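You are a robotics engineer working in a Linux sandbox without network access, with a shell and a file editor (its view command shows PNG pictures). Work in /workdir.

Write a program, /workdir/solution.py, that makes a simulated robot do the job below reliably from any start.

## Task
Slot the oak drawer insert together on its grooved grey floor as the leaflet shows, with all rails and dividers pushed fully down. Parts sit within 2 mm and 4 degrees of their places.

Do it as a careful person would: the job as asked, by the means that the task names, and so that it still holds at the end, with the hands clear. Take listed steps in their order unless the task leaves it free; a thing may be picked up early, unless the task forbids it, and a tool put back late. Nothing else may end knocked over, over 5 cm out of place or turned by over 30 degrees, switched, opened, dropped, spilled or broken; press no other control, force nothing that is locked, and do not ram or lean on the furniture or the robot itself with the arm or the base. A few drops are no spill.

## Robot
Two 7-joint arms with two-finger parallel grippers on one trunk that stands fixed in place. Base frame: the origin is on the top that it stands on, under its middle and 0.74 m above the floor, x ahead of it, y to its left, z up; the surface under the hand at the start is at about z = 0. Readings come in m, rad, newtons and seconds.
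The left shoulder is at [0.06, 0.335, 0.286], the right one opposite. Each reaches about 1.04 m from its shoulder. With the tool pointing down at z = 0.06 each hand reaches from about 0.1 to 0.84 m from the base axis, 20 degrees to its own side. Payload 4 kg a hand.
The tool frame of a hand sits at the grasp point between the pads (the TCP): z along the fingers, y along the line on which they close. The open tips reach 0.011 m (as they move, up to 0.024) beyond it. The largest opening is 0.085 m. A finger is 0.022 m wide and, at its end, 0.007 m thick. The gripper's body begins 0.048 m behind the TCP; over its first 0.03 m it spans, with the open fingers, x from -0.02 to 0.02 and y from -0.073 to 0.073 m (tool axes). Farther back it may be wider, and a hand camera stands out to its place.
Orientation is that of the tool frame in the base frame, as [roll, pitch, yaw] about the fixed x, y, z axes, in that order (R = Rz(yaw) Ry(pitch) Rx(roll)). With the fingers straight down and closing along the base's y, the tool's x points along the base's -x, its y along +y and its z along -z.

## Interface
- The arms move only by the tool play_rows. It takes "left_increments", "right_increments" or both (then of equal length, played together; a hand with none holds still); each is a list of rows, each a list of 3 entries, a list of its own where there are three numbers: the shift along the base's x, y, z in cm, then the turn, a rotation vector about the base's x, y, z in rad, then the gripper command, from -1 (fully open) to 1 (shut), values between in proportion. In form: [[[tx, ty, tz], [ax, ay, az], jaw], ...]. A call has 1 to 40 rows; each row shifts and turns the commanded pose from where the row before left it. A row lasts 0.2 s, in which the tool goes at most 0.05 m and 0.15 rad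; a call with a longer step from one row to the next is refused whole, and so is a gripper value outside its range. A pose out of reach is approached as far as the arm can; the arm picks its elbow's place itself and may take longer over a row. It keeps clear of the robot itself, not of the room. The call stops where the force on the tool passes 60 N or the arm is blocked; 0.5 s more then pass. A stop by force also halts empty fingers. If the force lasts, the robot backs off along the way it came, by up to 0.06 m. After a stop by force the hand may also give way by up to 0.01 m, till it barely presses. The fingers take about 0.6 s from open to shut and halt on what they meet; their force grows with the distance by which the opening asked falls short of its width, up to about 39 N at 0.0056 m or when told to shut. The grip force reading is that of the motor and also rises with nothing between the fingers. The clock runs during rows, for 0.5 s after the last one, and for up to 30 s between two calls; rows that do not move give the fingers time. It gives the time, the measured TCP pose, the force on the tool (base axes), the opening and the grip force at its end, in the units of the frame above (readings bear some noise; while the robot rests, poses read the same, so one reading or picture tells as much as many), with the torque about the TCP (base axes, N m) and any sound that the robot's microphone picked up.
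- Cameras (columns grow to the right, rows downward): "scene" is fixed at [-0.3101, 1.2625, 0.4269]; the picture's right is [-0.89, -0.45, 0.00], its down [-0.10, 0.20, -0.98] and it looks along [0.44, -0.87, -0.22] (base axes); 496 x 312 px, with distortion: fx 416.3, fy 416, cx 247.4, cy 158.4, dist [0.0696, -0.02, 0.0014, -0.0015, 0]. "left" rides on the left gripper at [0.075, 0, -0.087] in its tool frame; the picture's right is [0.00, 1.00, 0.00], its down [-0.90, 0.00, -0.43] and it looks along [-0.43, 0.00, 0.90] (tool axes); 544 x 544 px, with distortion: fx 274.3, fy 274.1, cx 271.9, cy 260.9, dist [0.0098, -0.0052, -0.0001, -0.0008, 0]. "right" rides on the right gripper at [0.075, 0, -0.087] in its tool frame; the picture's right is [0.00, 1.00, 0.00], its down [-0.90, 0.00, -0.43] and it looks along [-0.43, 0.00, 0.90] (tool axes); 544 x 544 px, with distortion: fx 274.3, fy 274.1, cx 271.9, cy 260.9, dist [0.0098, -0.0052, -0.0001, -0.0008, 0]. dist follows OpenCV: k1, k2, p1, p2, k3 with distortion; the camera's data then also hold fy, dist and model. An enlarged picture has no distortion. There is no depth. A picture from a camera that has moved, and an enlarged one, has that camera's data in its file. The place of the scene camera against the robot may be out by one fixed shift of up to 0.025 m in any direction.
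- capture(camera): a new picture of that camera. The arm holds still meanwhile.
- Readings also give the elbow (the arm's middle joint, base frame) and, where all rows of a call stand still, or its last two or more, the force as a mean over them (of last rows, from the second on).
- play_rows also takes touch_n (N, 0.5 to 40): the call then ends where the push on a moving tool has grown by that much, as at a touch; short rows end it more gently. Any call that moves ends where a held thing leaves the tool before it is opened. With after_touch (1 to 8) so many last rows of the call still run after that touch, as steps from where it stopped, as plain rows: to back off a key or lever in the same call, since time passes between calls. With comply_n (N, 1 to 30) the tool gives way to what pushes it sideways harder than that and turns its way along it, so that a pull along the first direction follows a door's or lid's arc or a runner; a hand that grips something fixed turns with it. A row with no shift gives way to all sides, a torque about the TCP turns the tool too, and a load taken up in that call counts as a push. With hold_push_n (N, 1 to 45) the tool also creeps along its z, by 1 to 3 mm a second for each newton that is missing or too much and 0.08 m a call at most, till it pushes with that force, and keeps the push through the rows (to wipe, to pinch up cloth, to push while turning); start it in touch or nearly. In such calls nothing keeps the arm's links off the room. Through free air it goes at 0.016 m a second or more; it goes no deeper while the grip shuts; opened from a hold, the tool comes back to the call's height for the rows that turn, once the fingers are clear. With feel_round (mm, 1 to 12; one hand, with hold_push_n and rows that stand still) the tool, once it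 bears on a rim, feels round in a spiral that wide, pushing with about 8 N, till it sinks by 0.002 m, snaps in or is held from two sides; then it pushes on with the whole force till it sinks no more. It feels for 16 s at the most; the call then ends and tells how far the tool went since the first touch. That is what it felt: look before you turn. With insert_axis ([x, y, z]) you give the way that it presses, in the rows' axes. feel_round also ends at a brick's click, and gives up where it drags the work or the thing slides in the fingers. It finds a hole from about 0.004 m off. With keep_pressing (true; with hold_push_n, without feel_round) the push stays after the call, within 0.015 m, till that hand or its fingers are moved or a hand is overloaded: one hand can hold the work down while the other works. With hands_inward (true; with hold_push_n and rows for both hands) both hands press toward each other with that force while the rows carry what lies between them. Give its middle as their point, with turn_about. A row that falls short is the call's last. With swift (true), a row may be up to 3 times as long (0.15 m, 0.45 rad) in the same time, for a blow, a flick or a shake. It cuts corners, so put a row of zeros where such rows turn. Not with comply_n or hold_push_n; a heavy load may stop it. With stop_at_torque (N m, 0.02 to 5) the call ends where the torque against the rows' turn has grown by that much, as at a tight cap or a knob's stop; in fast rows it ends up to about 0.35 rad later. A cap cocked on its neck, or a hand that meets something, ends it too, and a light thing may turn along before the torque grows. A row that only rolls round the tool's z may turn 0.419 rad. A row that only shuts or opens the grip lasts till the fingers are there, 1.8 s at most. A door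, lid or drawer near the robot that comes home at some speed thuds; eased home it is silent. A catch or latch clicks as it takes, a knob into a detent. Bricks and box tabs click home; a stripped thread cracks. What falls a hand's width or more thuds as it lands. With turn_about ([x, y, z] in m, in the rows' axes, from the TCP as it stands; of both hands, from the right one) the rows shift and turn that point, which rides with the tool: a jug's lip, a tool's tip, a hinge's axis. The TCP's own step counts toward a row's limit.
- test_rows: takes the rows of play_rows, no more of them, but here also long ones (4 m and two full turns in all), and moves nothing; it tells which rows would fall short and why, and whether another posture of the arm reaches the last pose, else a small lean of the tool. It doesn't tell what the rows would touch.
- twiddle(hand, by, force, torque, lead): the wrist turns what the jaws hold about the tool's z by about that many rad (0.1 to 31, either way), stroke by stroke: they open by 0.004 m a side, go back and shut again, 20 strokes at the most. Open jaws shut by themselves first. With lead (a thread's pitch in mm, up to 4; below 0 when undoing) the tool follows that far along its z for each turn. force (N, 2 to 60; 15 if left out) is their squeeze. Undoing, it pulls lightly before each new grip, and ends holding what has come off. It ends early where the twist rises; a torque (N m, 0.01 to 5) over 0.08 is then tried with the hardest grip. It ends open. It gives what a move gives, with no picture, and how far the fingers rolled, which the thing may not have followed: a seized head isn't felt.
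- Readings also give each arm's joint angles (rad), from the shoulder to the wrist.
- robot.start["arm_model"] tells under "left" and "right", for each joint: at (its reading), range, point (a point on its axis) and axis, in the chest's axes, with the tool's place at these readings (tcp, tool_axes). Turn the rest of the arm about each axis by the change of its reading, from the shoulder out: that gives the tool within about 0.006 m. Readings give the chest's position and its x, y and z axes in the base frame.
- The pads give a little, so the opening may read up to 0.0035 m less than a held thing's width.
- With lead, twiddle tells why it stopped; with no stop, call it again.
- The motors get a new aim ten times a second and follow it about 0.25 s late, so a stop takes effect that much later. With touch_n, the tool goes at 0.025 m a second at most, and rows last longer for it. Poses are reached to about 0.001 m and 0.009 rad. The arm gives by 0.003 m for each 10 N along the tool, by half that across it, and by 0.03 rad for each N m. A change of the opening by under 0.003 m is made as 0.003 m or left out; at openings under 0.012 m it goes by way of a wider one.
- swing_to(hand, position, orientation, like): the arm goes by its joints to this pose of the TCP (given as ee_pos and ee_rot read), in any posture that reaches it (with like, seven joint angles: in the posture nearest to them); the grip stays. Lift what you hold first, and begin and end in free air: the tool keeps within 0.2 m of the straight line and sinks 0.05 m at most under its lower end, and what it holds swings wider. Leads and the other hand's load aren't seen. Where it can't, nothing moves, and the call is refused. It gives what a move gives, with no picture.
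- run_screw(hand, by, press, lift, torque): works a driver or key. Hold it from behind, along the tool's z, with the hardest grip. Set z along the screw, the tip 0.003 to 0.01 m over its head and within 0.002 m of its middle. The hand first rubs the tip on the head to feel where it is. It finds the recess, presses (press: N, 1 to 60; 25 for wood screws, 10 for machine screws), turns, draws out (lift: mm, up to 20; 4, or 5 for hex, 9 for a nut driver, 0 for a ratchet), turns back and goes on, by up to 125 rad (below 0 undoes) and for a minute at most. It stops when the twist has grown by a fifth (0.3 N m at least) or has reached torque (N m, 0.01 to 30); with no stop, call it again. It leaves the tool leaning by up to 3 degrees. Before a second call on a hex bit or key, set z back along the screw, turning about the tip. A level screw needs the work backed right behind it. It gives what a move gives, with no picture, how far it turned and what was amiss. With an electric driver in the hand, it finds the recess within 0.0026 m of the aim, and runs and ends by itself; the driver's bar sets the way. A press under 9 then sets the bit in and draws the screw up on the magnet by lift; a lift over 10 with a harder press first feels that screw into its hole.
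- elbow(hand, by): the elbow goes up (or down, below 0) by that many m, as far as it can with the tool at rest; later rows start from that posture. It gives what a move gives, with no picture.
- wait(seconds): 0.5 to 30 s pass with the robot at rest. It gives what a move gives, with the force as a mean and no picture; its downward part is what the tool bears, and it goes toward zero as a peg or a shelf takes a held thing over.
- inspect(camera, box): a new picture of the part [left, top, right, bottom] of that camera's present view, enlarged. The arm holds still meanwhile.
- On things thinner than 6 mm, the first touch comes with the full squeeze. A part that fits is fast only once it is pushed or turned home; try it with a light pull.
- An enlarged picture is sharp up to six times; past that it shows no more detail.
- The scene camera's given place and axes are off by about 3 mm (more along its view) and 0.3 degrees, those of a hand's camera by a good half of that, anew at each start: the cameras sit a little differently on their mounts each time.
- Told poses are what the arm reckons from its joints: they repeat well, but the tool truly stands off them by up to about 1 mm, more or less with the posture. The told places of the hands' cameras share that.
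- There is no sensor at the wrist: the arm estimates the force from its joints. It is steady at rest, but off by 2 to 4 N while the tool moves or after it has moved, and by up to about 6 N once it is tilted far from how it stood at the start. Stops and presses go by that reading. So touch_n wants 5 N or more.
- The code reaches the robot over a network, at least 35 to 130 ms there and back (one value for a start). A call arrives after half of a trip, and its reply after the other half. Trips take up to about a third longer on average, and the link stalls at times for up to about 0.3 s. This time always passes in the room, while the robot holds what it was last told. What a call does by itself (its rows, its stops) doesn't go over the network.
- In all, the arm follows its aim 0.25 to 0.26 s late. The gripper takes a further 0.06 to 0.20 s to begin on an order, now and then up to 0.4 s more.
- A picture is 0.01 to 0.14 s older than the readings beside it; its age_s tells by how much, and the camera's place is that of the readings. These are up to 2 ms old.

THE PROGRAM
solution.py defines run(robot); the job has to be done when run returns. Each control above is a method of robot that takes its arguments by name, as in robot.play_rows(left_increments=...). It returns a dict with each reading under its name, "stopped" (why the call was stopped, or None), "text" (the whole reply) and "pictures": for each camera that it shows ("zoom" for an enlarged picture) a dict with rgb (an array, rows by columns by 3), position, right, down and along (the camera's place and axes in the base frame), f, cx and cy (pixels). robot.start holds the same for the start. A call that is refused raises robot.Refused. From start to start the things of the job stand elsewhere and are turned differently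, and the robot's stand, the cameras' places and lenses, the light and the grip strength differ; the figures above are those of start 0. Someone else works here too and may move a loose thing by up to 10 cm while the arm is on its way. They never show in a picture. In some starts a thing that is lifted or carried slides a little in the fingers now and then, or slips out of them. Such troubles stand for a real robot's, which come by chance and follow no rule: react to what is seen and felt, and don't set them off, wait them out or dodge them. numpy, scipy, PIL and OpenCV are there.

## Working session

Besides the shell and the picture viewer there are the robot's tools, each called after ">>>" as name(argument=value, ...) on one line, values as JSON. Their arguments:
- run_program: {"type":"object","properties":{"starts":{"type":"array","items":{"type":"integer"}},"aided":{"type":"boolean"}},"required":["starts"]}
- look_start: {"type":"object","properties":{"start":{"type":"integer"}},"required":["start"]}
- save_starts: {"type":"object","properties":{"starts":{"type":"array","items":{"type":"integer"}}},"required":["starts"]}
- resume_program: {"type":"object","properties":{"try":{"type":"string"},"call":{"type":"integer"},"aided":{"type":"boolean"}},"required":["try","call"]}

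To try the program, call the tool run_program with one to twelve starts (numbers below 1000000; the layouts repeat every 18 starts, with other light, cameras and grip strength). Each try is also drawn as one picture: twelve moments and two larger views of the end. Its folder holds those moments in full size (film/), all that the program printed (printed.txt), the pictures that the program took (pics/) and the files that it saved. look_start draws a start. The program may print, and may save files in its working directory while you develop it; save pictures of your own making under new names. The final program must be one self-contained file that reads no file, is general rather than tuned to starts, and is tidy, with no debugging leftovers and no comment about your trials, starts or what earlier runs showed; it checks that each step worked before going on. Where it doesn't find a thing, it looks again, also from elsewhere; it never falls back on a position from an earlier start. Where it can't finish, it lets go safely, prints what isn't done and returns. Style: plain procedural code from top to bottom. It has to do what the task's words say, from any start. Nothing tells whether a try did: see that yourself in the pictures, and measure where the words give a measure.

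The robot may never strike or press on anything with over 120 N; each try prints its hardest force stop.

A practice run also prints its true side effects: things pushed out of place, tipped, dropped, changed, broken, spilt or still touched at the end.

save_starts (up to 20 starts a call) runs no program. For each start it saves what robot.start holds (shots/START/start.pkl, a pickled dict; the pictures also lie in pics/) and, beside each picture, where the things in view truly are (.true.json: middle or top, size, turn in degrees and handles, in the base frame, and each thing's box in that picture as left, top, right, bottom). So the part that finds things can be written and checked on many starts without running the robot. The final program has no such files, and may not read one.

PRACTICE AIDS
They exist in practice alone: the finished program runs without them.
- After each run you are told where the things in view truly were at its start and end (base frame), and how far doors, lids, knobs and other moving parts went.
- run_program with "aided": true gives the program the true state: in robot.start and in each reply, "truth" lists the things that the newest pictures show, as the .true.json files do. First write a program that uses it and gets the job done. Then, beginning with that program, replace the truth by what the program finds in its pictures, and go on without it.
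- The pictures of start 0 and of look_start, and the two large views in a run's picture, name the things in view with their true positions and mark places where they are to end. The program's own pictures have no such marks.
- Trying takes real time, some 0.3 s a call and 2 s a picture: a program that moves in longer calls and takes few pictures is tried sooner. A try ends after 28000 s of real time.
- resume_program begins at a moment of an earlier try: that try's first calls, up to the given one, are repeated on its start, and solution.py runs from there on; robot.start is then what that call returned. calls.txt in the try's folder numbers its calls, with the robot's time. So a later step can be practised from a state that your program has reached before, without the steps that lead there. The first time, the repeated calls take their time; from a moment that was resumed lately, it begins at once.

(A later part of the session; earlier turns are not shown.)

```bash
cd /workdir && cat src/55_insert.py src/60_move.py src/65_survey.py
```

```text
# ---------------------------------------------------------------- the insert

# The leaflet's steps. A place is a kind of part and its middle (mm) in the floor's frame.
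STEPS = [[("cross rail", x, 0) for x in GROOVES],
         [("long rail", 0, 30), ("long rail", 0, -30)],
         [("long rail", 0, 90), ("long rail", 0, -90)],
         [("divider", -70, 60), ("divider", -70, -60)],
         [("divider", -20, 0), ("divider", 80, -60)]]
BEARER = {"cross rail": "floor", "long rail": "cross rail", "divider": "long rail"}
ENTRY = {"cross rail": 0.004, "long rail": 0.045, "divider": 0.045}
TURNINGS = {"cross rail": (0, 2), "long rail": (0,), "divider": (0, 2)}
FIRM = np.array([0.0001] * 3 + [0.0005] * 3)
IN_SLOT = np.array([0.0006, 0.0006, 0.0002, 0.004, 0.001, 0.004])
ON_TRIAL = np.array([0.002, 0.002, 0.004, 0.02, 0.03, 0.01])


def place_pose(place):
    """A seated part's pose in the floor's frame: all top edges lie level with each other."""
    kind, x, y = place
    return pose([x / 1000, y / 1000, 0.051 - SHAPES[kind]["half"][2]],
                Z * (0 if kind == "long rail" else np.pi / 2))


def assembly(cell, give=IN_SLOT):
    """The floor and the parts that have been slotted in, each right at its place."""
    floor = dict(cell["floor"], give=FIRM)
    return [floor] + [dict(thing_of(place[0], floor["frame"] @ place_pose(place)), give=give, place=place)
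                      for place in cell["seated"]]


def unseat(cell, part):
    """Counts a part of the assembly as loose again, so that it will be taken out."""
    del cell["seated"][part["place"]]
    cell["loose"].append(thing_of(part["kind"], part["frame"]))


def scenery(cell):
    return (assembly(cell) if cell["floor"] else []) + cell["loose"] + cell["fixed"]


def landmarks(things):
    """Those of the things whose shapes are known exactly."""
    return [thing for thing in things if thing["kind"] in PARTS + ("floor", "cross rack", "long rack")]


def seat_among(group, place):
    """A place's pose as set by the notches of the fitted rails that are to bear the part."""
    nominal, half = group[0]["frame"] @ place_pose(place), SHAPES[place[0]]["half"]
    spans, shifts = [], []
    for rail in group[1:]:
        relative = inverse(place_pose(place)) @ place_pose(rail["place"])
        crossing = np.array([relative[0, 3], 0, half[2]])
        if rail["kind"] == BEARER[place[0]] and abs(crossing[0]) < half[0]:
            spans.append(crossing[0])
            shifts.append(carry(inverse(nominal) @ rail["frame"] @ inverse(relative), crossing) - crossing)
    if len(spans) < 2:
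        return nominal
    along, across, _ = np.transpose(shifts)
    yaw, side = np.polyfit(spans, across, 1)
    return nominal @ pose([along.mean(), side, 0], yaw * Z)


def sits_at(floor, part, place):
    """Whether the part lies within 2 mm of the place and is fully down at both ends."""
    if part["kind"] != place[0]:
        return False
    nominal, half = floor["frame"] @ place_pose(place), part["shape"]["half"]
    ends = np.array([[-half[0], 0, half[2]], [half[0], 0, half[2]]])
    misses = [carry(inverse(nominal @ HALF_TURNS[k]) @ part["frame"], ends) - ends
              for k in TURNINGS[place[0]]]
    return any(np.linalg.norm(miss.mean(0)) < 0.002 and np.abs(miss).max() < 0.0025 for miss in misses)


def share_of(views, things, others):
    """The share of edges that the pictures bear out, over several things."""
    shares, lengths = np.transpose([match(views, thing, things + others) for thing in things])
    return shares @ lengths / lengths.sum()


# ---------------------------------------------------------------- moving and looking

OPEN_GAP = 0.085
CARRY_HEIGHT = 0.1
CAMERA_ON_TOOL = pose([0.075, 0, -0.087],
                      np.array([[0, 1, 0], [-0.9028, 0, -0.43], [-0.43, 0, 0.9028]]).T)
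WHOLE_PICTURE = [0, 0, 544, 544]
ABOVE_FINGERS = [92, 0, 452, 360]
DETOURS = [(0, 0, 0.02), (-0.06, 0, 0.02), (0.05, 0, 0.03), (0, 0, 0.1), (-0.12, 0, 0.08),
           (-0.04, 0, 0.2), (-0.02, 0.1, 0.04), (-0.02, -0.1, 0.04)]
PARKS = {"left": pose([0.25, 0.62, 0.35], np.pi * X), "right": pose([0.25, -0.62, 0.35], np.pi * X)}


def require(condition, trouble):
    if not condition:
        raise RuntimeError(trouble)


def reading(cell, hand, name):
    return np.array(cell["now"][f"{hand}_{name}"])


def tool_pose(cell, hand):
    turn = Rotation.from_euler("xyz", reading(cell, hand, "ee_rot"))
    return pose(reading(cell, hand, "ee_pos"), turn.as_matrix())


def bodies_at(cell, hand, tool):
    """The hand and what it holds, with the tool at a pose."""
    held = [cell["held"][hand]] if hand in cell["held"] else []
    return ([hand_at(tool, reading(cell, hand, "finger_gap").item())]
            + [dict(part, frame=tool @ part["grip"]) for part in held])


def bodies_now(cell, hand):
    return bodies_at(cell, hand, tool_pose(cell, hand))


def rows_through(start, poses, jaw, stride):
    rows = []
    for goal in poses:
        shift, turn = goal[:3, 3] - start[:3, 3], turn_between(start, goal)
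        count = int(max(np.linalg.norm(shift) / stride, np.linalg.norm(turn) / 0.14)) + 1
        rows += [[(100 * shift / count).tolist(), (turn / count).tolist(), jaw]] * count
        start = goal
    return rows


def record(cell, reply):
    """Takes in the readings after a move, and checks that nothing has been lost."""
    cell["now"].update(reply)
    if reply["stopped"]:  # DEV
        note("   stopped", reply["stopped"][:170])  # DEV
    for hand, part in list(cell["held"].items()):
        part["frame"] = tool_pose(cell, hand) @ part["grip"]
        if reading(cell, hand, "finger_gap") < part["width"] - 0.005:
            del cell["held"][hand]
            raise RuntimeError(f"a {part['kind']} slipped out of the fingers")


def play(cell, hand, rows, **options):
    for first in range(0, len(rows), 40):
        record(cell, cell["robot"].play_rows(**{hand + "_increments": rows[first:first + 40]}, **options))
        if cell["now"]["stopped"]:
            break


def move(cell, hand, poses, stride=0.046, **options):
    play(cell, hand, rows_through(tool_pose(cell, hand), poses, cell["jaw"][hand], stride), **options)


def set_gap(cell, hand, gap):
    cell["jaw"][hand] = float(np.clip(1 - 2 * gap / OPEN_GAP, -1, 1))
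    play(cell, hand, [[[0, 0, 0], [0, 0, 0], cell["jaw"][hand]]] * 3)


def rise(cell, hand, height=CARRY_HEIGHT):
    """Lifts straight up until the hand and its load are all above the height."""
    lift = height - min(outline(body)[:, 2].min() for body in bodies_now(cell, hand))
    if lift > 0.005:
        move(cell, hand, [raised(tool_pose(cell, hand), lift)], stride=0.015)


def room_for(body, things, enough=-1.0):
    """The least distance from a body to the table and the things; gives up below enough."""
    points = outline(body)
    least = points[:, 2].min()
    low, high = points.min(0) - 0.03, points.max(0) + 0.03
    for thing in things:
        if least < enough:
            break
        corners = carry(thing["frame"], np.array(list(itertools.product(*thing["shape"]["bounds"].T))))
        if (corners.max(0) > low).all() and (corners.min(0) < high).all():
            least = min(least, clearance(body, thing))
    return least


def is_clear(bodies, things, margin=0.012):
    return all(room_for(body, things, margin) >= margin for body in bodies)


def leg_is_clear(cell, hand, start, end, things):
    """Whether a swing from one posture to another stays near the straight line and hits nothing."""
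    tools = chain(cell["arms"][hand], np.linspace(start, end, 60))[0]
    points = tools[:, :3, 3]
    if (np.linalg.norm(points - np.linspace(points[0], points[-1], 60), axis=1).max() > 0.15
            or points[:, 2].min() < points[[0, -1], 2].min() - 0.035):
        return False
    effort = np.cumsum([max(a / 0.03, b / 0.125) for a, b in map(apart, tools, tools[1:])])
    return all(is_clear(bodies_at(cell, hand, tool), things)
               for tool in tools[1:][np.diff(effort // 1, prepend=0) > 0])


def route(cell, hand, goal, things=None):
    """The tool poses and postures to swing through on the shortest free way to the goal, or None."""
    arm, start = cell["arms"][hand], tool_pose(cell, hand)
    present, final = reading(cell, hand, "joint angles"), postures(arm, [goal])[0][0]
    line = chain(arm, np.linspace(present, final, 5))[0]
    line[:, 2, 3] = np.linspace(start[2, 3], goal[2, 3], 5)
    tools = [start, goal, backed(start, 0.1), backed(goal, 0.1)]
    tools += [pose(shift) @ tool for shift in DETOURS for tool in line]
    joints, room = postures(arm, tools)
    joints[0] = present
    things = things or scenery(cell) + bodies_now(cell, OTHER[hand])
    unreached = {k for k in range(1, len(tools))
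                 if room[k] > 0 and is_clear(bodies_at(cell, hand, tools[k]), things)}
    efforts = np.linalg.norm(joints[:, None] - joints, axis=2) + 0.5 * (1 - np.eye(len(tools)))
    ways = sorted((efforts[0, k] + efforts[k, 1], efforts[0, k], (0, k)) for k in unreached)
    for _ in range(120 if 1 in unreached else 0):
        ways = [entry for entry in ways if entry[2][-1] in unreached]
        if not ways:
            break
        _, effort, way = ways.pop(0)
        if leg_is_clear(cell, hand, joints[way[-2]], joints[way[-1]], things):
            if way[-1] == 1:
                return [(tools[k], joints[k]) for k in way[1:]]
            unreached.remove(way[-1])
            spent = effort + efforts[way[-1]]
            ways = sorted(ways + [(spent[k] + efforts[k, 1], spent[k], (*way, k)) for k in unreached])
    return None


def is_at(cell, hand, goal, distance=0.006, angle=0.04):
    return np.less(apart(tool_pose(cell, hand), goal), [distance, angle]).all()


def travel(cell, hand, goal):
    """Takes the hand through free air to a pose, with the elbow up."""
    if is_at(cell, hand, goal):
        return
    way = route(cell, hand, goal)
    require(way, f"no free way for the {hand} hand")
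    for tool, joints in way:
        angles = Rotation.from_matrix(tool[:3, :3]).as_euler("xyz")
        try:
            record(cell, cell["robot"].swing_to(hand=hand, position=tool[:3, 3].tolist(),
                                                orientation=angles.tolist(), like=joints.tolist()))
        except cell["robot"].Refused:
            between = np.linspace(reading(cell, hand, "joint angles"), joints, 20)[1:-1]
            move(cell, hand, [*chain(cell["arms"][hand], between)[0], tool], stride=0.03)
        note("   travel", hand, tool[:3, 3], np.round(apart(tool_pose(cell, hand), tool), 4), (reading(cell, hand, "joint angles") - joints).round(1), cell["now"]["time"])  # DEV
        require(is_at(cell, hand, tool), f"the {hand} hand did not get where it should")


def park(cell, hand):
    travel(cell, hand, PARKS[hand])


def look(cell, hand, box=WHOLE_PICTURE):
    picture = cell["robot"].inspect(camera=hand, box=box)["pictures"]["zoom"]
    view = make_view(picture, hand, cell["mounts"][hand])
    view["told"] = view["frame"]
    own, other = bodies_now(cell, hand)[0], bodies_now(cell, OTHER[hand])[0]
    without_camera = dict(own["shape"], boxes=own["shape"]["boxes"][:-2])
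    view["blocks"] = [dict(own, shape=without_camera), other]
    return view


def as_told(view):
    """Turns poses fitted to a view into those that the arm which took it has to go to."""
    return view["told"] @ inverse(view["frame"])


def camera_stand(eye, target, bearing):
    """The tool pose that shows the target in the part of the picture above the fingers."""
    along = unit(np.array(target, float) - eye)
    right = unit(np.cross(along, [np.cos(bearing), np.sin(bearing), 0]))
    camera = pose(eye, np.array([right, np.cross(along, right), along]).T)
    return camera @ pose(turn=-0.38 * X) @ inverse(CAMERA_ON_TOOL)


# ---------------------------------------------------------------- surveying the table

# For each hand: where its camera stands, what it looks at, and how it is turned.
SURVEY = {
    "right": [((0.46, 0.02), (0.30, 0.04), 0.6), ((0.46, -0.11), (0.38, -0.22), 0.0),
              ((0.22, -0.08), (0.24, -0.16), 1.2), ((0.24, -0.44), (0.27, -0.27), -0.3),
              ((0.49, -0.44), (0.41, -0.29), -1.2), ((0.40, -0.26), (0.42, -0.27), 0.0)],
    "left": [((0.24, 0.14), (0.30, 0.08), -1.2), ((0.50, 0.24), (0.38, 0.38), 0.0),
             ((0.26, 0.30), (0.36, 0.40), -0.5), ((0.26, 0.58), (0.38, 0.45), 0.3),
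             ((0.49, 0.54), (0.42, 0.45), 1.2), ((0.40, 0.42), (0.40, 0.42), 0.0)]}
SURVEY_SHIFTS = [(0, 0), (0.03, 0.05), (0.02, -0.05)]
TRUNK = thing_of("trunk", np.eye(4))


def look_from(cell, hand, stands):
    """A picture from the first of the stands that the hand can get to, as a list of one or none."""
    for stand, room in zip(stands, postures(cell["arms"][hand], stands)[1]):
        if room > 0.05 and is_clear(bodies_at(cell, hand, stand), scenery(cell)) and route(cell, hand, stand):
            travel(cell, hand, stand)
            return [look(cell, hand, ABOVE_FINGERS)]
    note("   no stand", hand)  # DEV
    return []


def survey_views(cell):
    shifts = np.roll(SURVEY_SHIFTS, -cell["surveys"], 0)
    cell["surveys"] += 1
    views = []
    for hand, stands in SURVEY.items():
        park(cell, OTHER[hand])
        for eye, target, bearing in stands:
            views += look_from(cell, hand, [camera_stand([*eye + shift, 0.46], [*target, 0.02], bearing)
                                            for shift in shifts])
    return views


def find_floor(cell, views):
    """Finds the floor where it was last seen or else anywhere, with the parts that it bears."""
    before = cell["floor"]
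    if before:
        fit(views, [before], assembly(cell)[1:], (3, 2, 1))
        if match(views, before, assembly(cell)[1:])[0] > 0.6:
            return
    floor = find_fixture(views, "floor", [])
    require(floor, "the floor is not in sight")
    if cell["seated"] and floor["frame"][:3, 0] @ before["frame"][:3, 0] < 0:
        floor["frame"] = floor["frame"] @ HALF_TURNS[2]
    cell["floor"] = floor


def find_fixtures(cell, views):
    """Finds the racks and the leaflet, and learns from them how the cameras sit on the hands."""
    group, racks = assembly(cell), []
    group[0]["give"] = LEVEL
    for kind in ("cross rack", "long rack"):
        racks += filter(None, [find_fixture(views, kind, group + racks)])
    reaches = (3, 2, 1.5, 1) if cell["seated"] else (8, 8, 6, 6, 4, 4, 3, 2, 1.5, 1)
    fit(views, group + racks, (), reaches, VIEW_GIVE, cell["mounts"])
    cell["floor"], cell["fixed"] = group[0], [TRUNK] + racks
    leaflet = find_fixture(views, "leaflet", group + racks)
    if leaflet:
        upright = leaflet["frame"] @ pose(turn=LEAFLET_LEAN * X)
        cell["fixed"] += [leaflet, thing_of("stand", leaflet["frame"]), thing_of("wall", upright)]
    return len(racks) == 2 and bool(leaflet)


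def find_loose(cell, views):
    """Finds the parts that are not slotted in; tells whether all of them are accounted for."""
    group = assembly(cell)
    for part in group[1:]:
        share, length = match(views, part, group)
        if share < 0.4 and length > 0.1:
            del cell["seated"][part["place"]]
    places = [place for step in STEPS for place in step if place not in cell["seated"]]
    known = assembly(cell) + cell["fixed"]
    found = find_parts(views, [place[0] for place in places], known, cell["loose"])
    fit(views, found + landmarks(known), known, (2, 1.5, 1), VIEW_GIVE, cell["mounts"])
    cell["loose"] = found
    for part, place in itertools.product(found, places):
        if sits_at(cell["floor"], part, place):
            cell["loose"], cell["seated"][place] = without(cell["loose"], part), False
    for thing in scenery(cell):  # DEV
        note(show(thing), np.round(match(views, thing, scenery(cell)), 2))  # DEV
    return len(found) == len(places)


def survey(cell):
    """Finds everything anew, with a second round of pictures if something is missing."""
    views, cell["seated"] = [], dict.fromkeys(cell["seated"], False)
    for _ in range(2):
        views += survey_views(cell)
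        find_floor(cell, views)
        if all([find_fixtures(cell, views), find_loose(cell, views)]):
            break


def check_seats(cell):
    """Measures the newly slotted parts from three sides; one that is not down is loose again."""
    hand = "left" if is_at(cell, "right", PARKS["right"]) else "right"
    park(cell, OTHER[hand])
    middle, views = cell["floor"]["frame"][:3, 3], []
    for side in (-1.6, 0, 1.6):
        eyes = [middle + [0.17 * np.cos(side + turn), 0.17 * np.sin(side + turn), 0.33]
                for turn in (0, -0.5, 0.5)]
        stands = np.array([camera_stand(eye, middle, bearing)
                           for eye in eyes for bearing in (0, -0.8, 0.8)])
        views += look_from(cell, hand, stands[np.argsort(arm_cost(cell, hand, stands), kind="stable")])
    require(len(views) > 1, "the insert could not be looked at")
    others = cell["loose"] + cell["fixed"]
    group = assembly(cell)
    fit(views, group, others, (4, 3, 2), AIM_GIVE)
    for part in group[1:]:
        part["give"] = ON_TRIAL
    fit(views, group, others, (4, 3, 2, 1.5, 1, 1), VIEW_GIVE)
    require(match(views, group[0], group + others)[0] > 0.5, "the floor has been moved")
    for part in group[1:]:
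        place = part["place"]
        share = match(views, part, group + others)[0]
        note("   seat", place, diff(part["frame"], group[0]["frame"] @ place_pose(place)), round(share, 2), sits_at(group[0], part, place))  # DEV
        if share < 0.45:
            del cell["seated"][place]
            raise RuntimeError(f"a {part['kind']} is not at its place")
        if sits_at(group[0], part, place):
            cell["seated"][place] = True
        elif not cell["seated"][place]:
            unseat(cell, part)
```

```bash
cd /workdir && cat src/70_plan.py src/80_work.py src/90_run.py
```

```text
# ---------------------------------------------------------------- choosing grasps

# Where along a part (mm) the fingers find solid wood, the best spot first.
GRIP_SPOTS = {"cross rail": (0, -60, 60), "long rail": (7, -45, 57, -100, 103, -118, 118), "divider": (0, -8, 8)}
DEPTH_COSTS = {"face": {0.02: 0, 0.012: 0.4, 0.0047: 7.0}, "edge": {0.0095: 0, 0.007: 0.6}}
LEAN_COSTS = {0: 0, 0.25: 0.25, -0.25: 0.25, 0.5: 0.7, -0.5: 0.7}
HANDOVER_COST = 3.0
HOVER = 0.09


@functools.cache
def grasps(kind):
    """Ways to hold a part, as tool poses in its frame. Only those from its top can slot it in."""
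    half, sites = SHAPES[kind]["half"], []
    for side, x in itertools.product((1, -1), np.array(GRIP_SPOTS[kind]) / 1000):
        sites.append(("face", [x, 0, side * half[2]], -side * Z, Y, 0.012, abs(x)))
        sites.append(("edge", [x, side * 0.006, 0], -side * Y, Z, 2 * half[2],
                      0.15 if kind == "divider" else abs(x)))
    for side in (1, -1) if kind == "divider" else ():
        sites.append(("edge", [0, side * 0.006, -0.007], -side * Y, X, 0.0468, 0))
        sites.append(("edge", [0, side * 0.006, 0.012], -side * Y, X, 0.072, 0.05))
        sites.append(("face", [side * 0.0234, 0, -0.008], -side * X, Y, 0.012, 0.05))
    found = []
    for style, entry, way, closing, width, lever in sites:
        for depth, lean, sign in itertools.product(DEPTH_COSTS[style], LEAN_COSTS, (1, -1)):
            axes = np.array([np.cross(sign * closing, way), sign * closing, way]).T
            tips = pose(entry + way * (depth - 0.011 * abs(np.sin(lean))), axes) @ pose(turn=lean * Y)
            strain = (4 * lever + 120 * lever ** 2) * (2 if depth < 0.015 and style == "face" else 1)
            found.append({"tool": backed(tips, tip_of(width)), "width": width, "depth": depth,
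                          "top": way[2] < 0,
                          "cost": DEPTH_COSTS[style][depth] + LEAN_COSTS[lean] + strain})
    return found


def cheapest(options, further_cost):
    """The option of least cost; the dear further cost is worked out only while it can matter."""
    best, least = None, np.inf
    for option in sorted(options, key=lambda option: option["cost"]):
        if option["cost"] >= least:
            break
        option["cost"] += further_cost(option)
        if option["cost"] < least:
            best, least = option, option["cost"]
    return best


def arm_cost(cell, hand, tools):
    """How awkward tool poses are for the arm; those that were tried before count as worse."""
    room = postures(cell["arms"][hand], tools)[1]
    cost = np.where(room > 0.04, 0.15 / np.clip(room + 0.05, 0.01, 0.45) - 1 / 3, np.inf)
    for tried in cell["tried"][hand]:
        cost += 1.5 * ((np.linalg.norm(tools[:, :3, 3] - tried[:3, 3], axis=1) < 0.025)
                       & (np.abs(tools[:, :3, :3] - tried[:3, :3]).max((1, 2)) < 0.15))
    return cost


def room_cost(option, part, things):
    """How cramped the hand is at a grasp. Enters the opening that leaves it the most room."""
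    tool, width, room = option["tool"], option["width"], 0.0012
    if not is_clear([hand_at(tool, width)], things, room):
        return np.inf
    for margin in (0.007, 0.004, 0.0025):
        gap = min(width + 2 * margin, OPEN_GAP)
        found = room_for(hand_at(tool, gap), things + [part], room) if margin > room else 0
        if found > room:
            room, option["opening"] = found, gap
    if "opening" not in option or not is_clear([hand_at(backed(tool, HOVER), option["opening"])], things):
        return np.inf
    return 0.003 / room - 0.003 / 0.007


def setting_cost(cell, hand, kind, things, option):
    """What it costs to open the fingers where a part is set; a hand that holds it needs a way there."""
    cost = room_cost(option, thing_of(kind, option["frame"]), things)
    if cost < np.inf and hand in cell["held"] and not route(cell, hand, raised(option["tool"], HOVER)):
        return np.inf
    return cost


def choose_slot(cell, hand, held_at, places):
    """The best place for a part that the hand holds at this tool pose (part's frame), or None."""
    options = [{"place": place, "turning": HALF_TURNS[k], "width": 0.012,
                "frame": cell["floor"]["frame"] @ place_pose(place) @ HALF_TURNS[k]}
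               for place in places for k in TURNINGS[place[0]]]
    tools = np.array([option["frame"] @ held_at for option in options])
    costs = np.maximum(arm_cost(cell, hand, tools), arm_cost(cell, hand, raised(tools, HOVER)))
    for option, tool, cost in zip(options, tools, costs):
        option.update(tool=tool, cost=cost if tool[2, 2] < -0.75 else np.inf)
    return cheapest(options, functools.partial(setting_cost, cell, hand, places[0][0], scenery(cell)))


def grasp_options(cell, hand, part, usable):
    tools = part["frame"] @ np.array([grasp["tool"] for grasp in usable])
    costs = np.maximum(arm_cost(cell, hand, tools), arm_cost(cell, hand, backed(tools, HOVER)))
    return [dict(grasp, hand=hand, part=part, held_at=grasp["tool"], tool=tool,
                 cost=cost + grasp["cost"] + HANDOVER_COST * (not grasp["top"]))
            for grasp, tool, cost in zip(usable, tools, costs)]


def grasp_cost(cell, things, places, slots, option):
    """What it costs to get the fingers round the part and to slot it in from that hold."""
    part, hand = option["part"], option["hand"]
    cost = room_cost(option, part, without(things, part))
    if cost < np.inf and option["top"] and part["kind"] == places[0][0]:
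        key = (hand, option["held_at"].tobytes())
        if key not in slots:
            slots[key] = choose_slot(cell, hand, option["held_at"], places)
        option["fits"] = bool(slots[key])
        cost += slots[key]["cost"] if slots[key] else HANDOVER_COST + 1
    return cost


def choose_pick(cell, parts, places):
    """The easiest of the parts to take from the table, with the hand and grasp for it, or None."""
    things, options = scenery(cell), []
    for part in parts:
        usable = [grasp for grasp in grasps(part["kind"]) if (part["frame"] @ grasp["tool"])[2, 2] < -0.75]
        lifted = dict(part, frame=raised(part["frame"], 0.015))
        pinned = any(clearance(lifted, other) < -0.003
                     for other in without(things, part) if other["kind"] in PARTS)
        for hand in HANDS if usable and not pinned else ():
            options += grasp_options(cell, hand, part, usable)
    return cheapest(options, functools.partial(grasp_cost, cell, things, places, {}))


def wrist_spread(hand, tools, other_tools):
    """How far a hand's wrist is to its own side of the other hand's."""
    return (backed(tools, 0.25) - backed(other_tools, 0.25))[..., 1, 3] * (1 if hand == "left" else -1)


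def choose_taking(cell, giver, tool, places):
    """The other hand's best grasp on the part that the giver holds at a tool pose, or None."""
    giving, part = bodies_at(cell, giver, tool)
    usable = [grasp for grasp in grasps(part["kind"]) if grasp["top"] and grasp["depth"] > 0.01]
    options = [option for option in grasp_options(cell, OTHER[giver], part, usable)
               if option["cost"] < 3 and wrist_spread(giver, tool, option["tool"]) > 0.2]
    best = cheapest(options, functools.partial(grasp_cost, cell, scenery(cell) + [giving], places, {}))
    if best and best["fits"] and route(cell, OTHER[giver], backed(best["tool"], HOVER),
                                       scenery(cell) + [giving, part]):
        return best
    return None


def choose_meeting(cell, giver, places):
    """A tool pose for the giver at which its part offers the top edge to the other hand, or None."""
    part, toward = cell["held"][giver], 1 if giver == "left" else -1
    frames = np.array([pose([x, y, z], yaw * Z) @ pose(turn=toward * roll * X) @ pose(turn=spin * Z)
                       for x in (0.33, 0.4) for y in np.arange(-0.3, 0.4, 0.11) for z in (0.16, 0.22)
                       for yaw in (0, -0.5, 0.5) for roll in (0.5, 0.8, 1.1, 1.5)
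                       for spin in np.arange(4) * np.pi / 2])
    tools, middles = frames @ inverse(part["grip"]), frames[:, :3, 3]
    takings = [frames @ backed(HALF_TURNS[k], 0.03) for k in (1, 3)]
    beside_insert = gap_to(cell["floor"], middles * [1, 1, 0])
    costs = (arm_cost(cell, giver, tools) + np.min([arm_cost(cell, OTHER[giver], t) for t in takings], 0)
             + np.abs(tools[:, 2, 2] - takings[0][:, 2, 2]) + np.abs(middles[:, 1] - part["frame"][1, 3])
             + 5 * middles[:, 2] - 15 * np.clip(beside_insert, 0, 0.06)
             + 10 * np.clip(0.25 - wrist_spread(giver, tools, takings[0]), 0, None))
    order = [k for k in np.argsort(costs) if costs[k] < np.inf]
    free = (tools[k] for k in order if is_clear(bodies_at(cell, giver, tools[k]), scenery(cell), 0.03))
    return next((tool for tool in itertools.islice(free, 12)
                 if choose_taking(cell, giver, tool, places) and route(cell, giver, tool)), None)


def choose_spot(cell, hand):
    """A free spot on the table where the held part can be set down as it is held, or None."""
    part = cell["held"][hand]
    up = max((Y, -Y, Z, -Z), key=lambda axis: -(part["grip"][:3, :3] @ axis)[2])
    resting = pose(Z * abs(up @ part["shape"]["half"]), np.array([X, np.cross(up, X), up]))
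    frames = np.array([pose([x, y, 0], yaw * Z) @ resting for x in np.arange(0.15, 0.6, 0.04)
                       for y in np.arange(-0.6, 0.7, 0.04) for yaw in np.arange(4) * np.pi / 2])
    middle = np.mean([thing["frame"][1, 3] for thing in cell["fixed"][1:] + [cell["floor"]]])
    reach = np.abs(frames[:, 1, :3]) @ part["shape"]["half"]
    frames = frames[np.abs(frames[:, 1, 3] - middle) + reach < 0.53]
    tools = frames @ inverse(part["grip"])
    costs = arm_cost(cell, hand, tools) + np.linalg.norm(frames[:, :2, 3] - part["frame"][:2, 3], axis=1)
    options = [{"frame": frame, "tool": tool, "cost": cost, "width": part["width"]}
               for frame, tool, cost in zip(frames, tools, costs)]
    return cheapest(options, functools.partial(spot_cost, cell, hand, scenery(cell)))


def spot_cost(cell, hand, things, option):
    lying = dict(cell["held"][hand], frame=option["frame"])
    room = 0.05
    for thing in things:
        room = min(room, clearance(lying, thing))
        if room < 0.008:
            return np.inf
    return 0.03 / room - 0.6 + setting_cost(cell, hand, lying["kind"], things, option)


# ---------------------------------------------------------------- handling the parts

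AIM_GIVE = np.array([0.003] * 3 + [0.01] * 3)
AT_REST = np.array([0.001, 0.001, 0.0005, 0.003, 0.003, 0.01])
SLIDES = np.array([pose([x, 0, z], pitch * Y) for x in np.arange(-0.024, 0.0241, 0.0015)
                   for z in np.arange(-0.01, 0.0161, 0.002) for pitch in np.arange(-0.35, 0.36, 0.05)])
SEARCH = [(0, 0), (0, 0), (0.6, 0.6), (-0.6, -0.6), (0.6, -0.6), (-0.6, 0.6), (1.3, 0), (-1.3, 0)]
STRIDE = 0.003


def sight_part(cell, hand, part):
    """Looks at a part from close by, and gives its pose as this arm has to reckon with it."""
    view = look(cell, hand)
    near = [dict(thing, give=VIEW_GIVE) for thing in landmarks(without(scenery(cell), part))]
    seen = dict(part, give=AT_REST)
    fit([view], [seen] + near, (), (6, 4, 3, 2, 1.5, 1), 2 * VIEW_GIVE)
    share = match([view], seen, near)[0]
    note("   sight", diff(as_told(view) @ seen["frame"], part["frame"]), round(share, 2), [(t["kind"][0], *np.round(match([view], t, near + [seen]), 2).tolist()) for t in near if match([view], t, near + [seen])[1] > 0.05])  # DEV
    require(share > 0.4, f"a {part['kind']} is not where it was")
    return as_told(view) @ seen["frame"]


def sight_grip(cell, hand, view):
    """Measures how the held part sits in the fingers, where it may have slid."""
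    part, tool, others = cell["held"][hand], tool_pose(cell, hand), assembly(cell)
    axes = np.abs(part["grip"][:3, :3].T)
    seen = dict(part, give=np.r_[axes @ [0.002, 0.001, 0.001], axes @ [0.002, 0.008, 0.004]])
    fit([view], [seen], others, (5, 4, 3, 2, 1.5, 1))
    share = match([view], seen, others)[0]
    if share < 0.7:
        frames = tool @ SLIDES @ part["grip"]
        likely = frames[np.argsort(-support([view], part["shape"]["fine"], frames))[:6]]
        shifted = dict(seen, give=3 * seen["give"])
        best_of([view], shifted, others, [seen["frame"], *likely], (3, 2, 1.5, 1))
        note("   slide?", round(share, 2), diff(shifted["frame"], part["frame"]), np.round(match([view], shifted, others), 2))  # DEV
        if match([view], shifted, others)[0] > share + 0.1:
            seen = shifted
    note("   grip", diff(seen["frame"], part["frame"]), np.round(match([view], seen, others), 2))  # DEV
    require(match([view], seen, others)[0] > 0.45, f"a {part['kind']} sits askew in the fingers")
    part.update(frame=seen["frame"], grip=inverse(tool) @ seen["frame"])


def sight_seat(cell, hand, slot):
    """Looks past the held part at the insert, and gives the tool pose that seats the part."""
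    part, view = cell["held"][hand], look(cell, hand)
    sight_grip(cell, hand, view)
    group, others = assembly(cell), cell["loose"] + cell["fixed"] + [part]
    fit([view], group, others, (8, 6, 4, 3, 2, 1.5, 1, 1), AIM_GIVE)
    note("   floor", diff(as_told(view) @ group[0]["frame"], cell["floor"]["frame"]), round(share_of([view], group, others), 2), "seat", diff(seat_among(group, slot["place"]), group[0]["frame"] @ place_pose(slot["place"])))  # DEV
    require(share_of([view], group, others) > 0.5, "the floor has been moved")
    cell["floor"]["frame"] = levelled(as_told(view) @ group[0]["frame"], 0.006)
    return as_told(view) @ seat_among(group, slot["place"]) @ slot["turning"] @ inverse(part["grip"])


def let_go(cell, hand, opening):
    cell["held"].pop(hand, None)
    set_gap(cell, hand, opening)
    move(cell, hand, [backed(tool_pose(cell, hand), 0.07)], stride=0.015)


def take(cell, pick):
    """Closes a hand on a part, after two looks at it on the way in."""
    hand, part, goal = pick["hand"], pick["part"], pick["tool"]
    note("== take", hand, show(part), "cost", round(pick["cost"], 2), "at", pick["held_at"][:3, 3], "way", pick["held_at"][:3, 2], "depth", pick["depth"], "opening", pick["opening"])  # DEV
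    cell["tried"][hand].append(goal)
    set_gap(cell, hand, pick["opening"])
    travel(cell, hand, backed(goal, HOVER))
    for distance in (0.02, 0.008):
        goal = sight_part(cell, hand, part) @ pick["held_at"]
        move(cell, hand, [backed(goal, pick["depth"] + distance)], touch_n=8)
    move(cell, hand, [backed(goal, pick["depth"] + 0.003), goal], touch_n=8)
    note("   at grasp", diff(tool_pose(cell, hand), goal), reading(cell, hand, "contact_force"))  # DEV
    arrived = is_at(cell, hand, goal, 0.003)
    if arrived:
        set_gap(cell, hand, 0)
    note("   closed", reading(cell, hand, "finger_gap"), reading(cell, hand, "grip_force"), reading(cell, hand, "contact_force"))  # DEV
    if not arrived or abs(reading(cell, hand, "finger_gap") - pick["width"] + 0.001) > 0.003:
        let_go(cell, hand, pick["opening"])
        raise RuntimeError(f"the {hand} hand did not get hold of a {part['kind']}")
    miss = (inverse(tool_pose(cell, hand)) @ goal)[:3, 3] * [1, 0, 1]
    cell["loose"], cell["setbacks"] = without(cell["loose"], part), 0
    cell["held"][hand] = dict(part, grip=pose(miss) @ inverse(pick["held_at"]), width=pick["width"])


def hand_over(cell, giver, places):
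    """Passes the held part to the other hand, which takes it by its top; tells whether it could."""
    for _ in range(3):
        meeting = choose_meeting(cell, giver, places)
        if meeting is None:
            break
        note("== meeting", meeting[:3, 3], meeting[:3, 2])  # DEV
        cell["tried"][giver].append(meeting)
        travel(cell, giver, meeting)
        sight_grip(cell, giver, look(cell, giver))
        pick = choose_taking(cell, giver, tool_pose(cell, giver), places)
        if pick:
            take(cell, pick)
            let_go(cell, giver, cell["held"][giver]["width"] + 0.014)
            park(cell, giver)
            return True
    return False


def bear_down(cell, hand, seat, press):
    """Lowers the tool in short steps, steering toward the seat, until the arm has given way by
    press; then eases off. Gives the height above the seat at which it came to bear."""
    lag, height = 0.0, tool_pose(cell, hand)[2, 3] - seat[2, 3]
    while lag < press and height > -0.006:
        tool = tool_pose(cell, hand)
        halfway = pose([*(tool[:2, 3] + seat[:2, 3]) / 2, tool[2, 3] - STRIDE],
                       pose(turn=turn_between(tool, seat) / 2)[:3, :3] @ tool[:3, :3])
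        move(cell, hand, [halfway])
        before, height = height, tool_pose(cell, hand)[2, 3] - seat[2, 3]
        lag = max(lag + STRIDE - (before - height), 0)
        note("      down", diff(tool_pose(cell, hand), seat), round(lag * 1000, 1), reading(cell, hand, "contact_force"))  # DEV
    move(cell, hand, [raised(tool_pose(cell, hand), lag)])
    return height


def slot_in(cell, hand, slot):
    """Lowers the held part into its place and presses it home; where it catches, aims anew."""
    part = cell["held"][hand]
    note("== slot", hand, slot["place"], round(slot["cost"], 2), slot["opening"])  # DEV
    cell["tried"][hand].append(slot["tool"])
    travel(cell, hand, raised(slot["tool"], HOVER))
    slot = dict(slot, tool=sight_seat(cell, hand, slot))
    require(room_cost(slot, dict(part, frame=slot["frame"]), scenery(cell)) < np.inf,
            f"a {part['kind']} has slid too far in the fingers")
    move(cell, hand, [raised(slot["tool"], ENTRY[part["kind"]] + 0.012)], stride=0.015)
    for attempt, offset in enumerate(SEARCH):
        seat = pose(slot["frame"][:3, :2] @ offset / 1000) @ sight_seat(cell, hand, slot)
        move(cell, hand, [raised(seat, tool_pose(cell, hand)[2, 3] - seat[2, 3] - 0.001)])
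        height = bear_down(cell, hand, seat, 0.006 + 0.0007 * attempt)
        if height < 0.0018:
            height = tool_pose(cell, hand)[2, 3] - sight_seat(cell, hand, slot)[2, 3]
        note("   attempt", attempt, "height", round(1000 * height, 1))  # DEV
        if height < 0.0025:
            cell["seated"][slot["place"]] = False
            let_go(cell, hand, slot["opening"])
            return
        move(cell, hand, [raised(tool_pose(cell, hand), 0.007)], stride=STRIDE)
    raise RuntimeError(f"a {part['kind']} does not go in")


def put_aside(cell, hand):
    """Sets the held part down on a free spot of the table, or else on whatever is beneath it."""
    part, spot = cell["held"][hand], choose_spot(cell, hand)
    if spot:
        note("== aside", hand, show(dict(part, frame=spot["frame"])), round(spot["cost"], 2))  # DEV
        cell["tried"][hand].append(spot["tool"])
        travel(cell, hand, raised(spot["tool"], HOVER))
    move(cell, hand, [raised(tool_pose(cell, hand), -0.003 - outline(part)[:, 2].min())], touch_n=7)
    move(cell, hand, [raised(tool_pose(cell, hand), 0.001)])
    cell["loose"].append(thing_of(part["kind"], part["frame"]))
    let_go(cell, hand, spot["opening"] if spot else part["width"] + 0.008)


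# ---------------------------------------------------------------- the job

TIME_ALLOWED = 6000


def lies_on_insert(cell, part):
    points = carry(inverse(cell["floor"]["frame"]), outline(part))
    return (np.abs(points[:, :2]) < cell["floor"]["shape"]["half"][:2] - 0.001).all(1).any()


def beside(things, parts):
    """Those of the things that are near enough to one of the parts to keep the fingers from it."""
    return [thing for thing in without(things, *parts)
            if any(clearance(thing, part) < 0.03 for part in parts)]


def fill_place(cell, places):
    """Fills one of the places, unless a part first has to be moved out of the way or taken anew."""
    kind = places[0][0]
    strays = [part for part in cell["loose"] if lies_on_insert(cell, part)]
    parts = strays or [part for part in cell["loose"] if part["kind"] == kind]
    pick = choose_pick(cell, parts, places) or choose_pick(cell, beside(cell["loose"], parts), places)
    if not pick:
        blockers = beside(assembly(cell)[1:], parts)
        require(blockers, f"no {kind} is in sight and within reach")
        note("== unseat", [show(p) for p in parts])  # DEV
        unseat(cell, max(blockers, key=lambda part: (PARTS.index(part["kind"]), -clearance(part, parts[0]))))
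        return
    hand, slot = pick["hand"], None
    park(cell, OTHER[hand])
    take(cell, pick)
    rise(cell, hand)
    sight_grip(cell, hand, look(cell, hand))
    if pick["part"]["kind"] == kind and pick["depth"] > 0.006 and not without(strays, pick["part"]):
        slot = choose_slot(cell, hand, inverse(cell["held"][hand]["grip"]), places)
        if not slot and hand_over(cell, hand, places):
            hand = OTHER[hand]
            slot = choose_slot(cell, hand, inverse(cell["held"][hand]["grip"]), places)
    if slot:
        slot_in(cell, hand, slot)
    else:
        put_aside(cell, hand)


def free_hands(cell):
    """Gets both hands into free air with nothing in them."""
    if len(cell["held"]) == 2:
        giver = next(iter(cell["held"]))
        let_go(cell, giver, cell["held"][giver]["width"] + 0.014)
    for hand in HANDS:
        rise(cell, hand)
    for hand in list(cell["held"]):
        if route(cell, OTHER[hand], PARKS[OTHER[hand]]):
            park(cell, OTHER[hand])
        put_aside(cell, hand)


def run(robot):
    # "seated" tells for each place that has been filled whether it has been checked since;
    # "setbacks" counts the troubles since a part was last taken up.
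    cell = {"robot": robot, "now": dict(robot.start), "floor": None, "fixed": [TRUNK], "loose": [],
            "seated": {}, "held": {}, "surveys": 0, "setbacks": 0, "jaw": dict.fromkeys(HANDS, -1.0),
            "arms": {hand: read_arm(robot.start, hand) for hand in HANDS},
            "mounts": {hand: np.eye(4) for hand in HANDS}, "tried": {hand: [] for hand in HANDS}}
    for hand in HANDS:
        rise(cell, hand, 0.36)
    surveyed = False
    while cell["setbacks"] < 5 and cell["now"]["time"] < TIME_ALLOWED:
        try:
            if not surveyed:
                free_hands(cell)
                survey(cell)
                surveyed = True
            step = next((step for step in STEPS if not all(map(cell["seated"].get, step))), None)
            if step is None:
                break
            places = [place for place in step if place not in cell["seated"]]
            if places:
                fill_place(cell, places)
            else:
                check_seats(cell)
        except (RuntimeError, robot.Refused) as trouble:
            print(f"Trouble: {trouble}.")
            note("!! TROUBLE", trouble)  # DEV
            surveyed = False
            cell["setbacks"] += 1
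    for clear_up in (free_hands, functools.partial(park, hand="left"), functools.partial(park, hand="right")):
        try:
            clear_up(cell)
        except (RuntimeError, robot.Refused) as trouble:
            print(f"Trouble: {trouble}.")
    undone = [place for step in STEPS for place in step if not cell["seated"].get(place)]
    print(f"Not done: {undone}." if undone else "All rails and dividers are slotted in.")
```

```bash
cd /workdir && python3 dev/build.py final && wc -l solution.py && cat dev/sv.py dev/mkset.py dev/t6.py dev/exD.py dev/lib.py dev/build.py; ls runs | tr '\n' ' '; ls /tmp/set | wc -l
```

```text
1581 lines
1581 solution.py
"""surveys(folder): list of survey view lists from a recorded run"""
exec(open('/workdir/dev/lib.py').read())
import sys,json
LOG['file']=sys.stdout
def new_cell(start):
    return {"robot": None, "now": dict(start), "floor": None, "fixed": [TRUNK], "loose": [],
            "seated": {}, "held": {}, "surveys": 0, "jaw": dict.fromkeys(HANDS, -1.0),
            "arms": {hand: read_arm(start, hand) for hand in HANDS},
            "mounts": {hand: np.eye(4) for hand in HANDS}, "tried": {hand: [] for hand in HANDS}}
class One:
    def __init__(s,r): s.r=r
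    def inspect(s,**k): return s.r
def view_at(folder,numbers,mounts=None):
    f='/workdir/runs/'+folder; d=pickle.load(open(f+'/calls.pkl','rb')); P=sorted(glob.glob(f+'/pics/*_zoom.png'),key=lambda p:int(p.split('/')[-1].split('_')[0]))
    cell=new_cell(d['start']); out=[]; p=0
    if mounts: cell['mounts']=mounts
    for i,(name,k,r) in enumerate(d['calls']):
        if isinstance(r,str): continue
        if name=='inspect':
            if i+1 in numbers:
                r['pictures']['zoom']['rgb']=cv2.imread(P[p])[...,::-1]; cell['robot']=One(r); out.append(look(cell,k['camera'],k['box']))
            p+=1
        else: cell['now'].update(r)
        if i+1>=max(numbers): break
    return cell,out
def survey_numbers(folder):
    d=pickle.load(open('/workdir/runs/'+folder+'/calls.pkl','rb'))
    groups=[];last=-99;hands=''
    for i,c in enumerate(d['calls']):
        if c[0]=='inspect' and c[1]['box']==[92,0,452,360]:
            h=c[1]['camera'][0]
            if i-last>9 or (h=='r' and groups[-1][-1][1]=='l'): groups.append([])
            groups[-1].append((i+1,h)); last=i
    return [[n for n,h in g] for g in groups if len(g)>=9]
def truth_of(s):
    T={}
    d=survey_of(s%18)
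    return d[2]
"""builds /tmp/set/*.pkl : (cell with fixtures, views) for all recorded surveys"""
exec(open('/workdir/dev/sv.py').read())
import re
os.makedirs('/tmp/set',exist_ok=True)
part=int(sys.argv[1]); n=0
for f in sorted(os.listdir('/workdir/runs')):
    if f<'010': continue
    log=open(f'/workdir/runs/{f}/log.txt').read().splitlines(); floor=None; mounts=None
    G=survey_numbers(f); n+=1
    if n%2!=part: continue
    for g in G:
        if os.path.exists(f'/tmp/set/{f}_{g[0]:03d}.pkl'): continue
        seated={}
        for l in log:
            m=re.match(r'\s+\[picture (\d+)',l)
            if m and int(m[1])>=g[0]: break
            m=re.match(r'== slot \w+ (\(.*?\))',l)
            if m: place=eval(m[1])
            m=re.match(r'\s+attempt \d+ height (\S+)',l)
            if m and float(m[1])<2.5: seated[place]=True
        cell,views=view_at(f,g,mounts); cell['floor']=floor; cell['seated']=seated; cell['robot']=None
        try:
            find_floor(cell,views); ok=find_fixtures(cell,views)
        except Exception as e: print(f,g[0],'EXC',e); continue
        floor=cell['floor']; mounts=cell['mounts']
        for v in views: v.pop('maps',None); v['image']=np.float16(v['image'])
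        pickle.dump((cell,views),open(f'/tmp/set/{f}_{g[0]:03d}.pkl','wb')); print(f,g[0],len(seated),ok,flush=True)
for s in range(part,18,2):
    if os.path.exists(f'/tmp/set/old_{s:02d}.pkl'): continue
    d,views,truth=survey_of(s); views=views[:12]; cell=new_cell(d['start']); find_floor(cell,views); ok=find_fixtures(cell,views)
    for v in views: v.pop('maps',None); v['image']=np.float16(v['image'])
    pickle.dump((cell,views),open(f'/tmp/set/old_{s:02d}.pkl','wb')); print('old',s,ok,flush=True)
"""t6.py PART|names : find_loose on the test set"""
exec(open('/workdir/dev/sv.py').read())
import io
def load(name):
    cell,views=pickle.load(open(f'/tmp/set/{name}.pkl','rb'))
    for v in views: v['image']=np.float32(v['image'])
    return cell,views
if __name__=='__main__':
  names=sorted(os.path.basename(p)[:-4] for p in glob.glob('/tmp/set/*.pkl'))
  names=names[int(sys.argv[1])::2] if sys.argv[1] in '01' else sys.argv[1:]
  for name in names:
    cell,views=load(name); LOG['file']=io.StringIO(); t=time.process_time(); n0=len(cell['seated'])
    ok=find_loose(cell,views); out=LOG['file'].getvalue()
    sh=[round(float(match(views,p,scenery(cell))[0]),2) for p in cell['loose']]
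    print(name,'OK ' if ok else 'MISSING',n0,len(cell['seated']),len(cell['loose']),out.split()[1],'%.0fs'%(time.process_time()-t),'min share',min(sh,default=1),flush=True)
    pickle.dump(cell['loose'],open(f'/tmp/set/{name}.found','wb'))
    if len(sys.argv)==2 and sys.argv[1] not in '01':
        print(out); sheet([draw(v,scenery(cell)) for v in views],4,'/tmp/m.png',400)


# dev only: lets go of some parts over the insert, to exercise the recovery
real_slot_in = slot_in
DROPS = {}
def slot_in(cell, hand, slot):
    if not DROPS:
        DROPS['rng'] = rng = np.random.default_rng(int(abs(cell['robot'].start['left_ee_pos'][0]) * 1e4 + abs(cell['robot'].start['right_ee_pos'][1]) * 1e7))
        DROPS['at'] = {int(rng.integers(1, 7)), int(rng.integers(7, 9)), int(rng.integers(9, 11))}
    rng = DROPS['rng']
    if len(cell['seated']) in DROPS['at']:
        DROPS['at'].discard(len(cell['seated']))
        for _ in range(10):
            t = slot['tool']
            goal = pose(t[:3, 3] + [rng.uniform(-.05, .05), rng.uniform(-.06, .06), rng.uniform(.075, .11)], pose(turn=rng.uniform(-.9, .9) * Z)[:3, :3] @ t[:3, :3])
            if route(cell, hand, goal):
                travel(cell, hand, goal)
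                note('== INJECTED DROP', show(cell['held'][hand]))
                del cell['held'][hand]
                set_gap(cell, hand, 0.03)
                raise RuntimeError('injected drop')
    real_slot_in(cell, hand, slot)
import glob,pickle,os,time
_T=[open(f).read() for f in sorted(glob.glob('/workdir/src/*.py'))]; _src=_T[0]+open('/workdir/dev/devhead.py').read()+''.join(_T[1:])
exec(compile(_src,'/tmp/all.py','exec')); open('/tmp/all.py','w').write(_src)
np.set_printoptions(precision=3,suppress=True,linewidth=170)
NAMES={'grooved insert floor':'floor','cross rail':'cross rail','long rail':'long rail','short dark divider':'divider','long rail board':'long rack','cross rail board':'cross rack'}
def draw(view,things,scale=1,others=None):
    im=np.clip(view['image']*(150/np.percentile(view['image'],90)*1.3),0,255).astype(np.uint8)
    im=np.ascontiguousarray(cv2.resize(im,None,fx=scale,fy=scale,interpolation=cv2.INTER_CUBIC))
    for t in things:
        e=t['shape']['fine']; i=seen_edges(view,t,things if others is None else others)
        if not len(i): continue
        rel=inverse(view['frame'])@t['frame']; h=e['along'][i]*e['length'][i,None]*0.25
        a=(pixels(view,carry(rel,e['point'][i]-h))+.5)*scale-.5; b=(pixels(view,carry(rel,e['point'][i]+h))+.5)*scale-.5
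        m=measure_edges(view,t,i,1.2); g=m['clear']*np.exp(-.5*(m['offset']/1.2)**2)
        for p,q,k in zip(a,b,g): cv2.line(im,tuple(np.int32(p*16).tolist()),tuple(np.int32(q*16).tolist()),(0,255,0) if k>.4 else (255,0,60),1,cv2.LINE_AA,4)
    return im
def sheet(ims,cols,path,size=None):
    ims=[cv2.resize(i,(size,size),interpolation=cv2.INTER_AREA) if size else i for i in ims]
    while len(ims)%cols: ims.append(ims[0]*0)
    cv2.imwrite(path,np.vstack([np.hstack(ims[i:i+cols]) for i in range(0,len(ims),cols)])[...,::-1])
def survey_of(s):
    d=pickle.load(open(sorted(glob.glob(f'/workdir/runs/*_start{s}/survey.pkl'))[-1],'rb'))
    views=[make_view(x['pictures']['zoom'],x['hand'],np.eye(4)) for x in d['shots']]
    T={}
    for x in d['shots']:
        for t in x['truth']: T[(t['name'],tuple(np.round(t['centre'],2)))]=t
    return d,views,list(T.values())

class Done(Exception): pass
class Replay:
    class Refused(Exception): pass
    def __init__(s,folder,upto=10**9):
        d=pickle.load(open(folder+'/calls.pkl','rb')); s.start=d['start']; s.calls=d['calls']; s.n=0; s.folder=folder; s.pics=sorted(glob.glob(folder+'/pics/*_zoom.png'),key=lambda p:int(p.split('/')[-1].split('_')[0])); s.upto=upto
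    def __getattr__(s,name):
        def call(**k):
            if s.n>=min(len(s.calls),s.upto): raise Done()
            n,k0,r=s.calls[s.n]; s.n+=1
            if n!=name: raise Done(f'diverged at {s.n}: {n} vs {name}')
            if isinstance(r,str): raise s.Refused(r)
            for c,p in r.get('pictures',{}).items(): p['rgb']=cv2.imread(s.pics.pop(0))[...,::-1]
            if name=='inspect': note('   [picture',s.n,k['camera'],']')
            return r
        return call
import sys,glob
src=sorted(glob.glob('/workdir/src/*.py')); T=[open(f).read() for f in src]
if len(sys.argv)>1 and sys.argv[1]=='final':
    out=''.join(l for l in ''.join(T).splitlines(True) if not l.rstrip().endswith('# DEV'))
else:
    out=T[0]+open('/workdir/dev/devhead.py').read()+''.join(T[1:])+''.join(open(f).read() for f in sys.argv[1:])+open('/workdir/dev/devtail.py').read()
open('/workdir/solution.py','w').write(out); compile(out,'s','exec'); print(len(out.splitlines()),'lines')
002_start0 003_start14 004_start10 005_start0 006_start0 007_start0 007_start1 007_start10 007_start13 007_start17 007_start2 007_start4 007_start7 007_start8 008_start11 008_start12 008_start14 008_start15 008_start16 008_start3 008_start5 008_start6 008_start9 009_start3 009_start6 010_start10 010_start14 010_start2 010_start3 011_start3 012_start11 012_start16 012_start3 012_start6 013_start18 013_start20 013_start22 013_start25 013_start28 013_start30 013_start33 013_start35 014_start36 014_start37 014_start38 014_start39 014_start40 014_start41 014_start42 014_start43 014_start44 014_start45 014_start46 014_start47 124
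```

```bash
cd /workdir && (timeout 560 python3 dev/mkset.py 0 > /tmp/mk0.txt 2>&1 &  timeout 560 python3 dev/mkset.py 1 > /tmp/mk1.txt 2>&1; wait); cat /tmp/mk0.txt /tmp/mk1.txt | tr '\n' ';'; df -h /tmp | tail -1
```

```text
014_start36 5 0 True;014_start36 97 2 True;014_start36 134 2 True;014_start36 313 5 True;014_start36 445 7 True;014_start36 471 7 True;014_start36 614 7 True;014_start36 640 7 True;014_start36 684 7 True;014_start36 711 7 True;014_start36 932 9 True;014_start36 1037 9 True;014_start36 1064 9 True;014_start36 1118 9 True;014_start36 1144 9 True;014_start36 1203 9 True;014_start36 1229 9 True;014_start36 1270 9 True;014_start36 1297 9 True;014_start38 5 0 True;014_start38 70 1 True;014_start38 367 7 True;014_start38 501 9 True;014_start38 584 10 True;014_start40 5 0 True;014_start40 171 4 True;014_start40 352 7 True;014_start40 507 9 True;014_start42 5 0 True;014_start42 71 1 True;014_start42 389 8 True;014_start42 416 8 True;014_start42 534 10 True;014_start42 560 10 True;014_start42 593 10 True;014_start42 619 10 True;014_start42 654 10 True;014_start42 681 10 True;014_start42 713 10 True;014_start42 739 10 True;014_start44 5 0 True;014_start44 271 6 True;014_start44 417 8 True;014_start37 5 0 True;014_start37 262 4 True;014_start37 451 7 True;014_start37 478 7 True;014_start37 669 9 True;014_start37 795 9 True;014_start39 5 0 True;014_start39 224 5 True;014_start39 359 7 True;014_start39 434 7 True;014_start39 692 7 True;014_start39 735 7 True;014_start39 913 7 True;014_start39 1098 7 True;014_start39 1432 7 True;014_start39 1479 7 True;014_start39 1611 7 True;014_start39 1697 7 True;014_start39 1739 7 True;014_start39 1765 7 True;014_start39 1791 7 True;014_start39 1818 7 True;014_start41 5 0 True;014_start41 115 3 True;014_start41 162 3 True;014_start41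 335 6 True;014_start41 378 6 True;014_start41 439 6 True;014_start41 524 7 True;014_start41 618 8 True;014_start41 690 9 True;014_start41 812 10 True;014_start41 872 10 True;014_start41 945 11 True;014_start43 5 0 True;014_start43 43 0 True;014_start43 174 3 True;014_start43 452 8 True;014_start43 543 9 True;014_start45 5 0 True;014_start45 225 5 True;/dev/vda        252G  7.5G   74G  10% /
```

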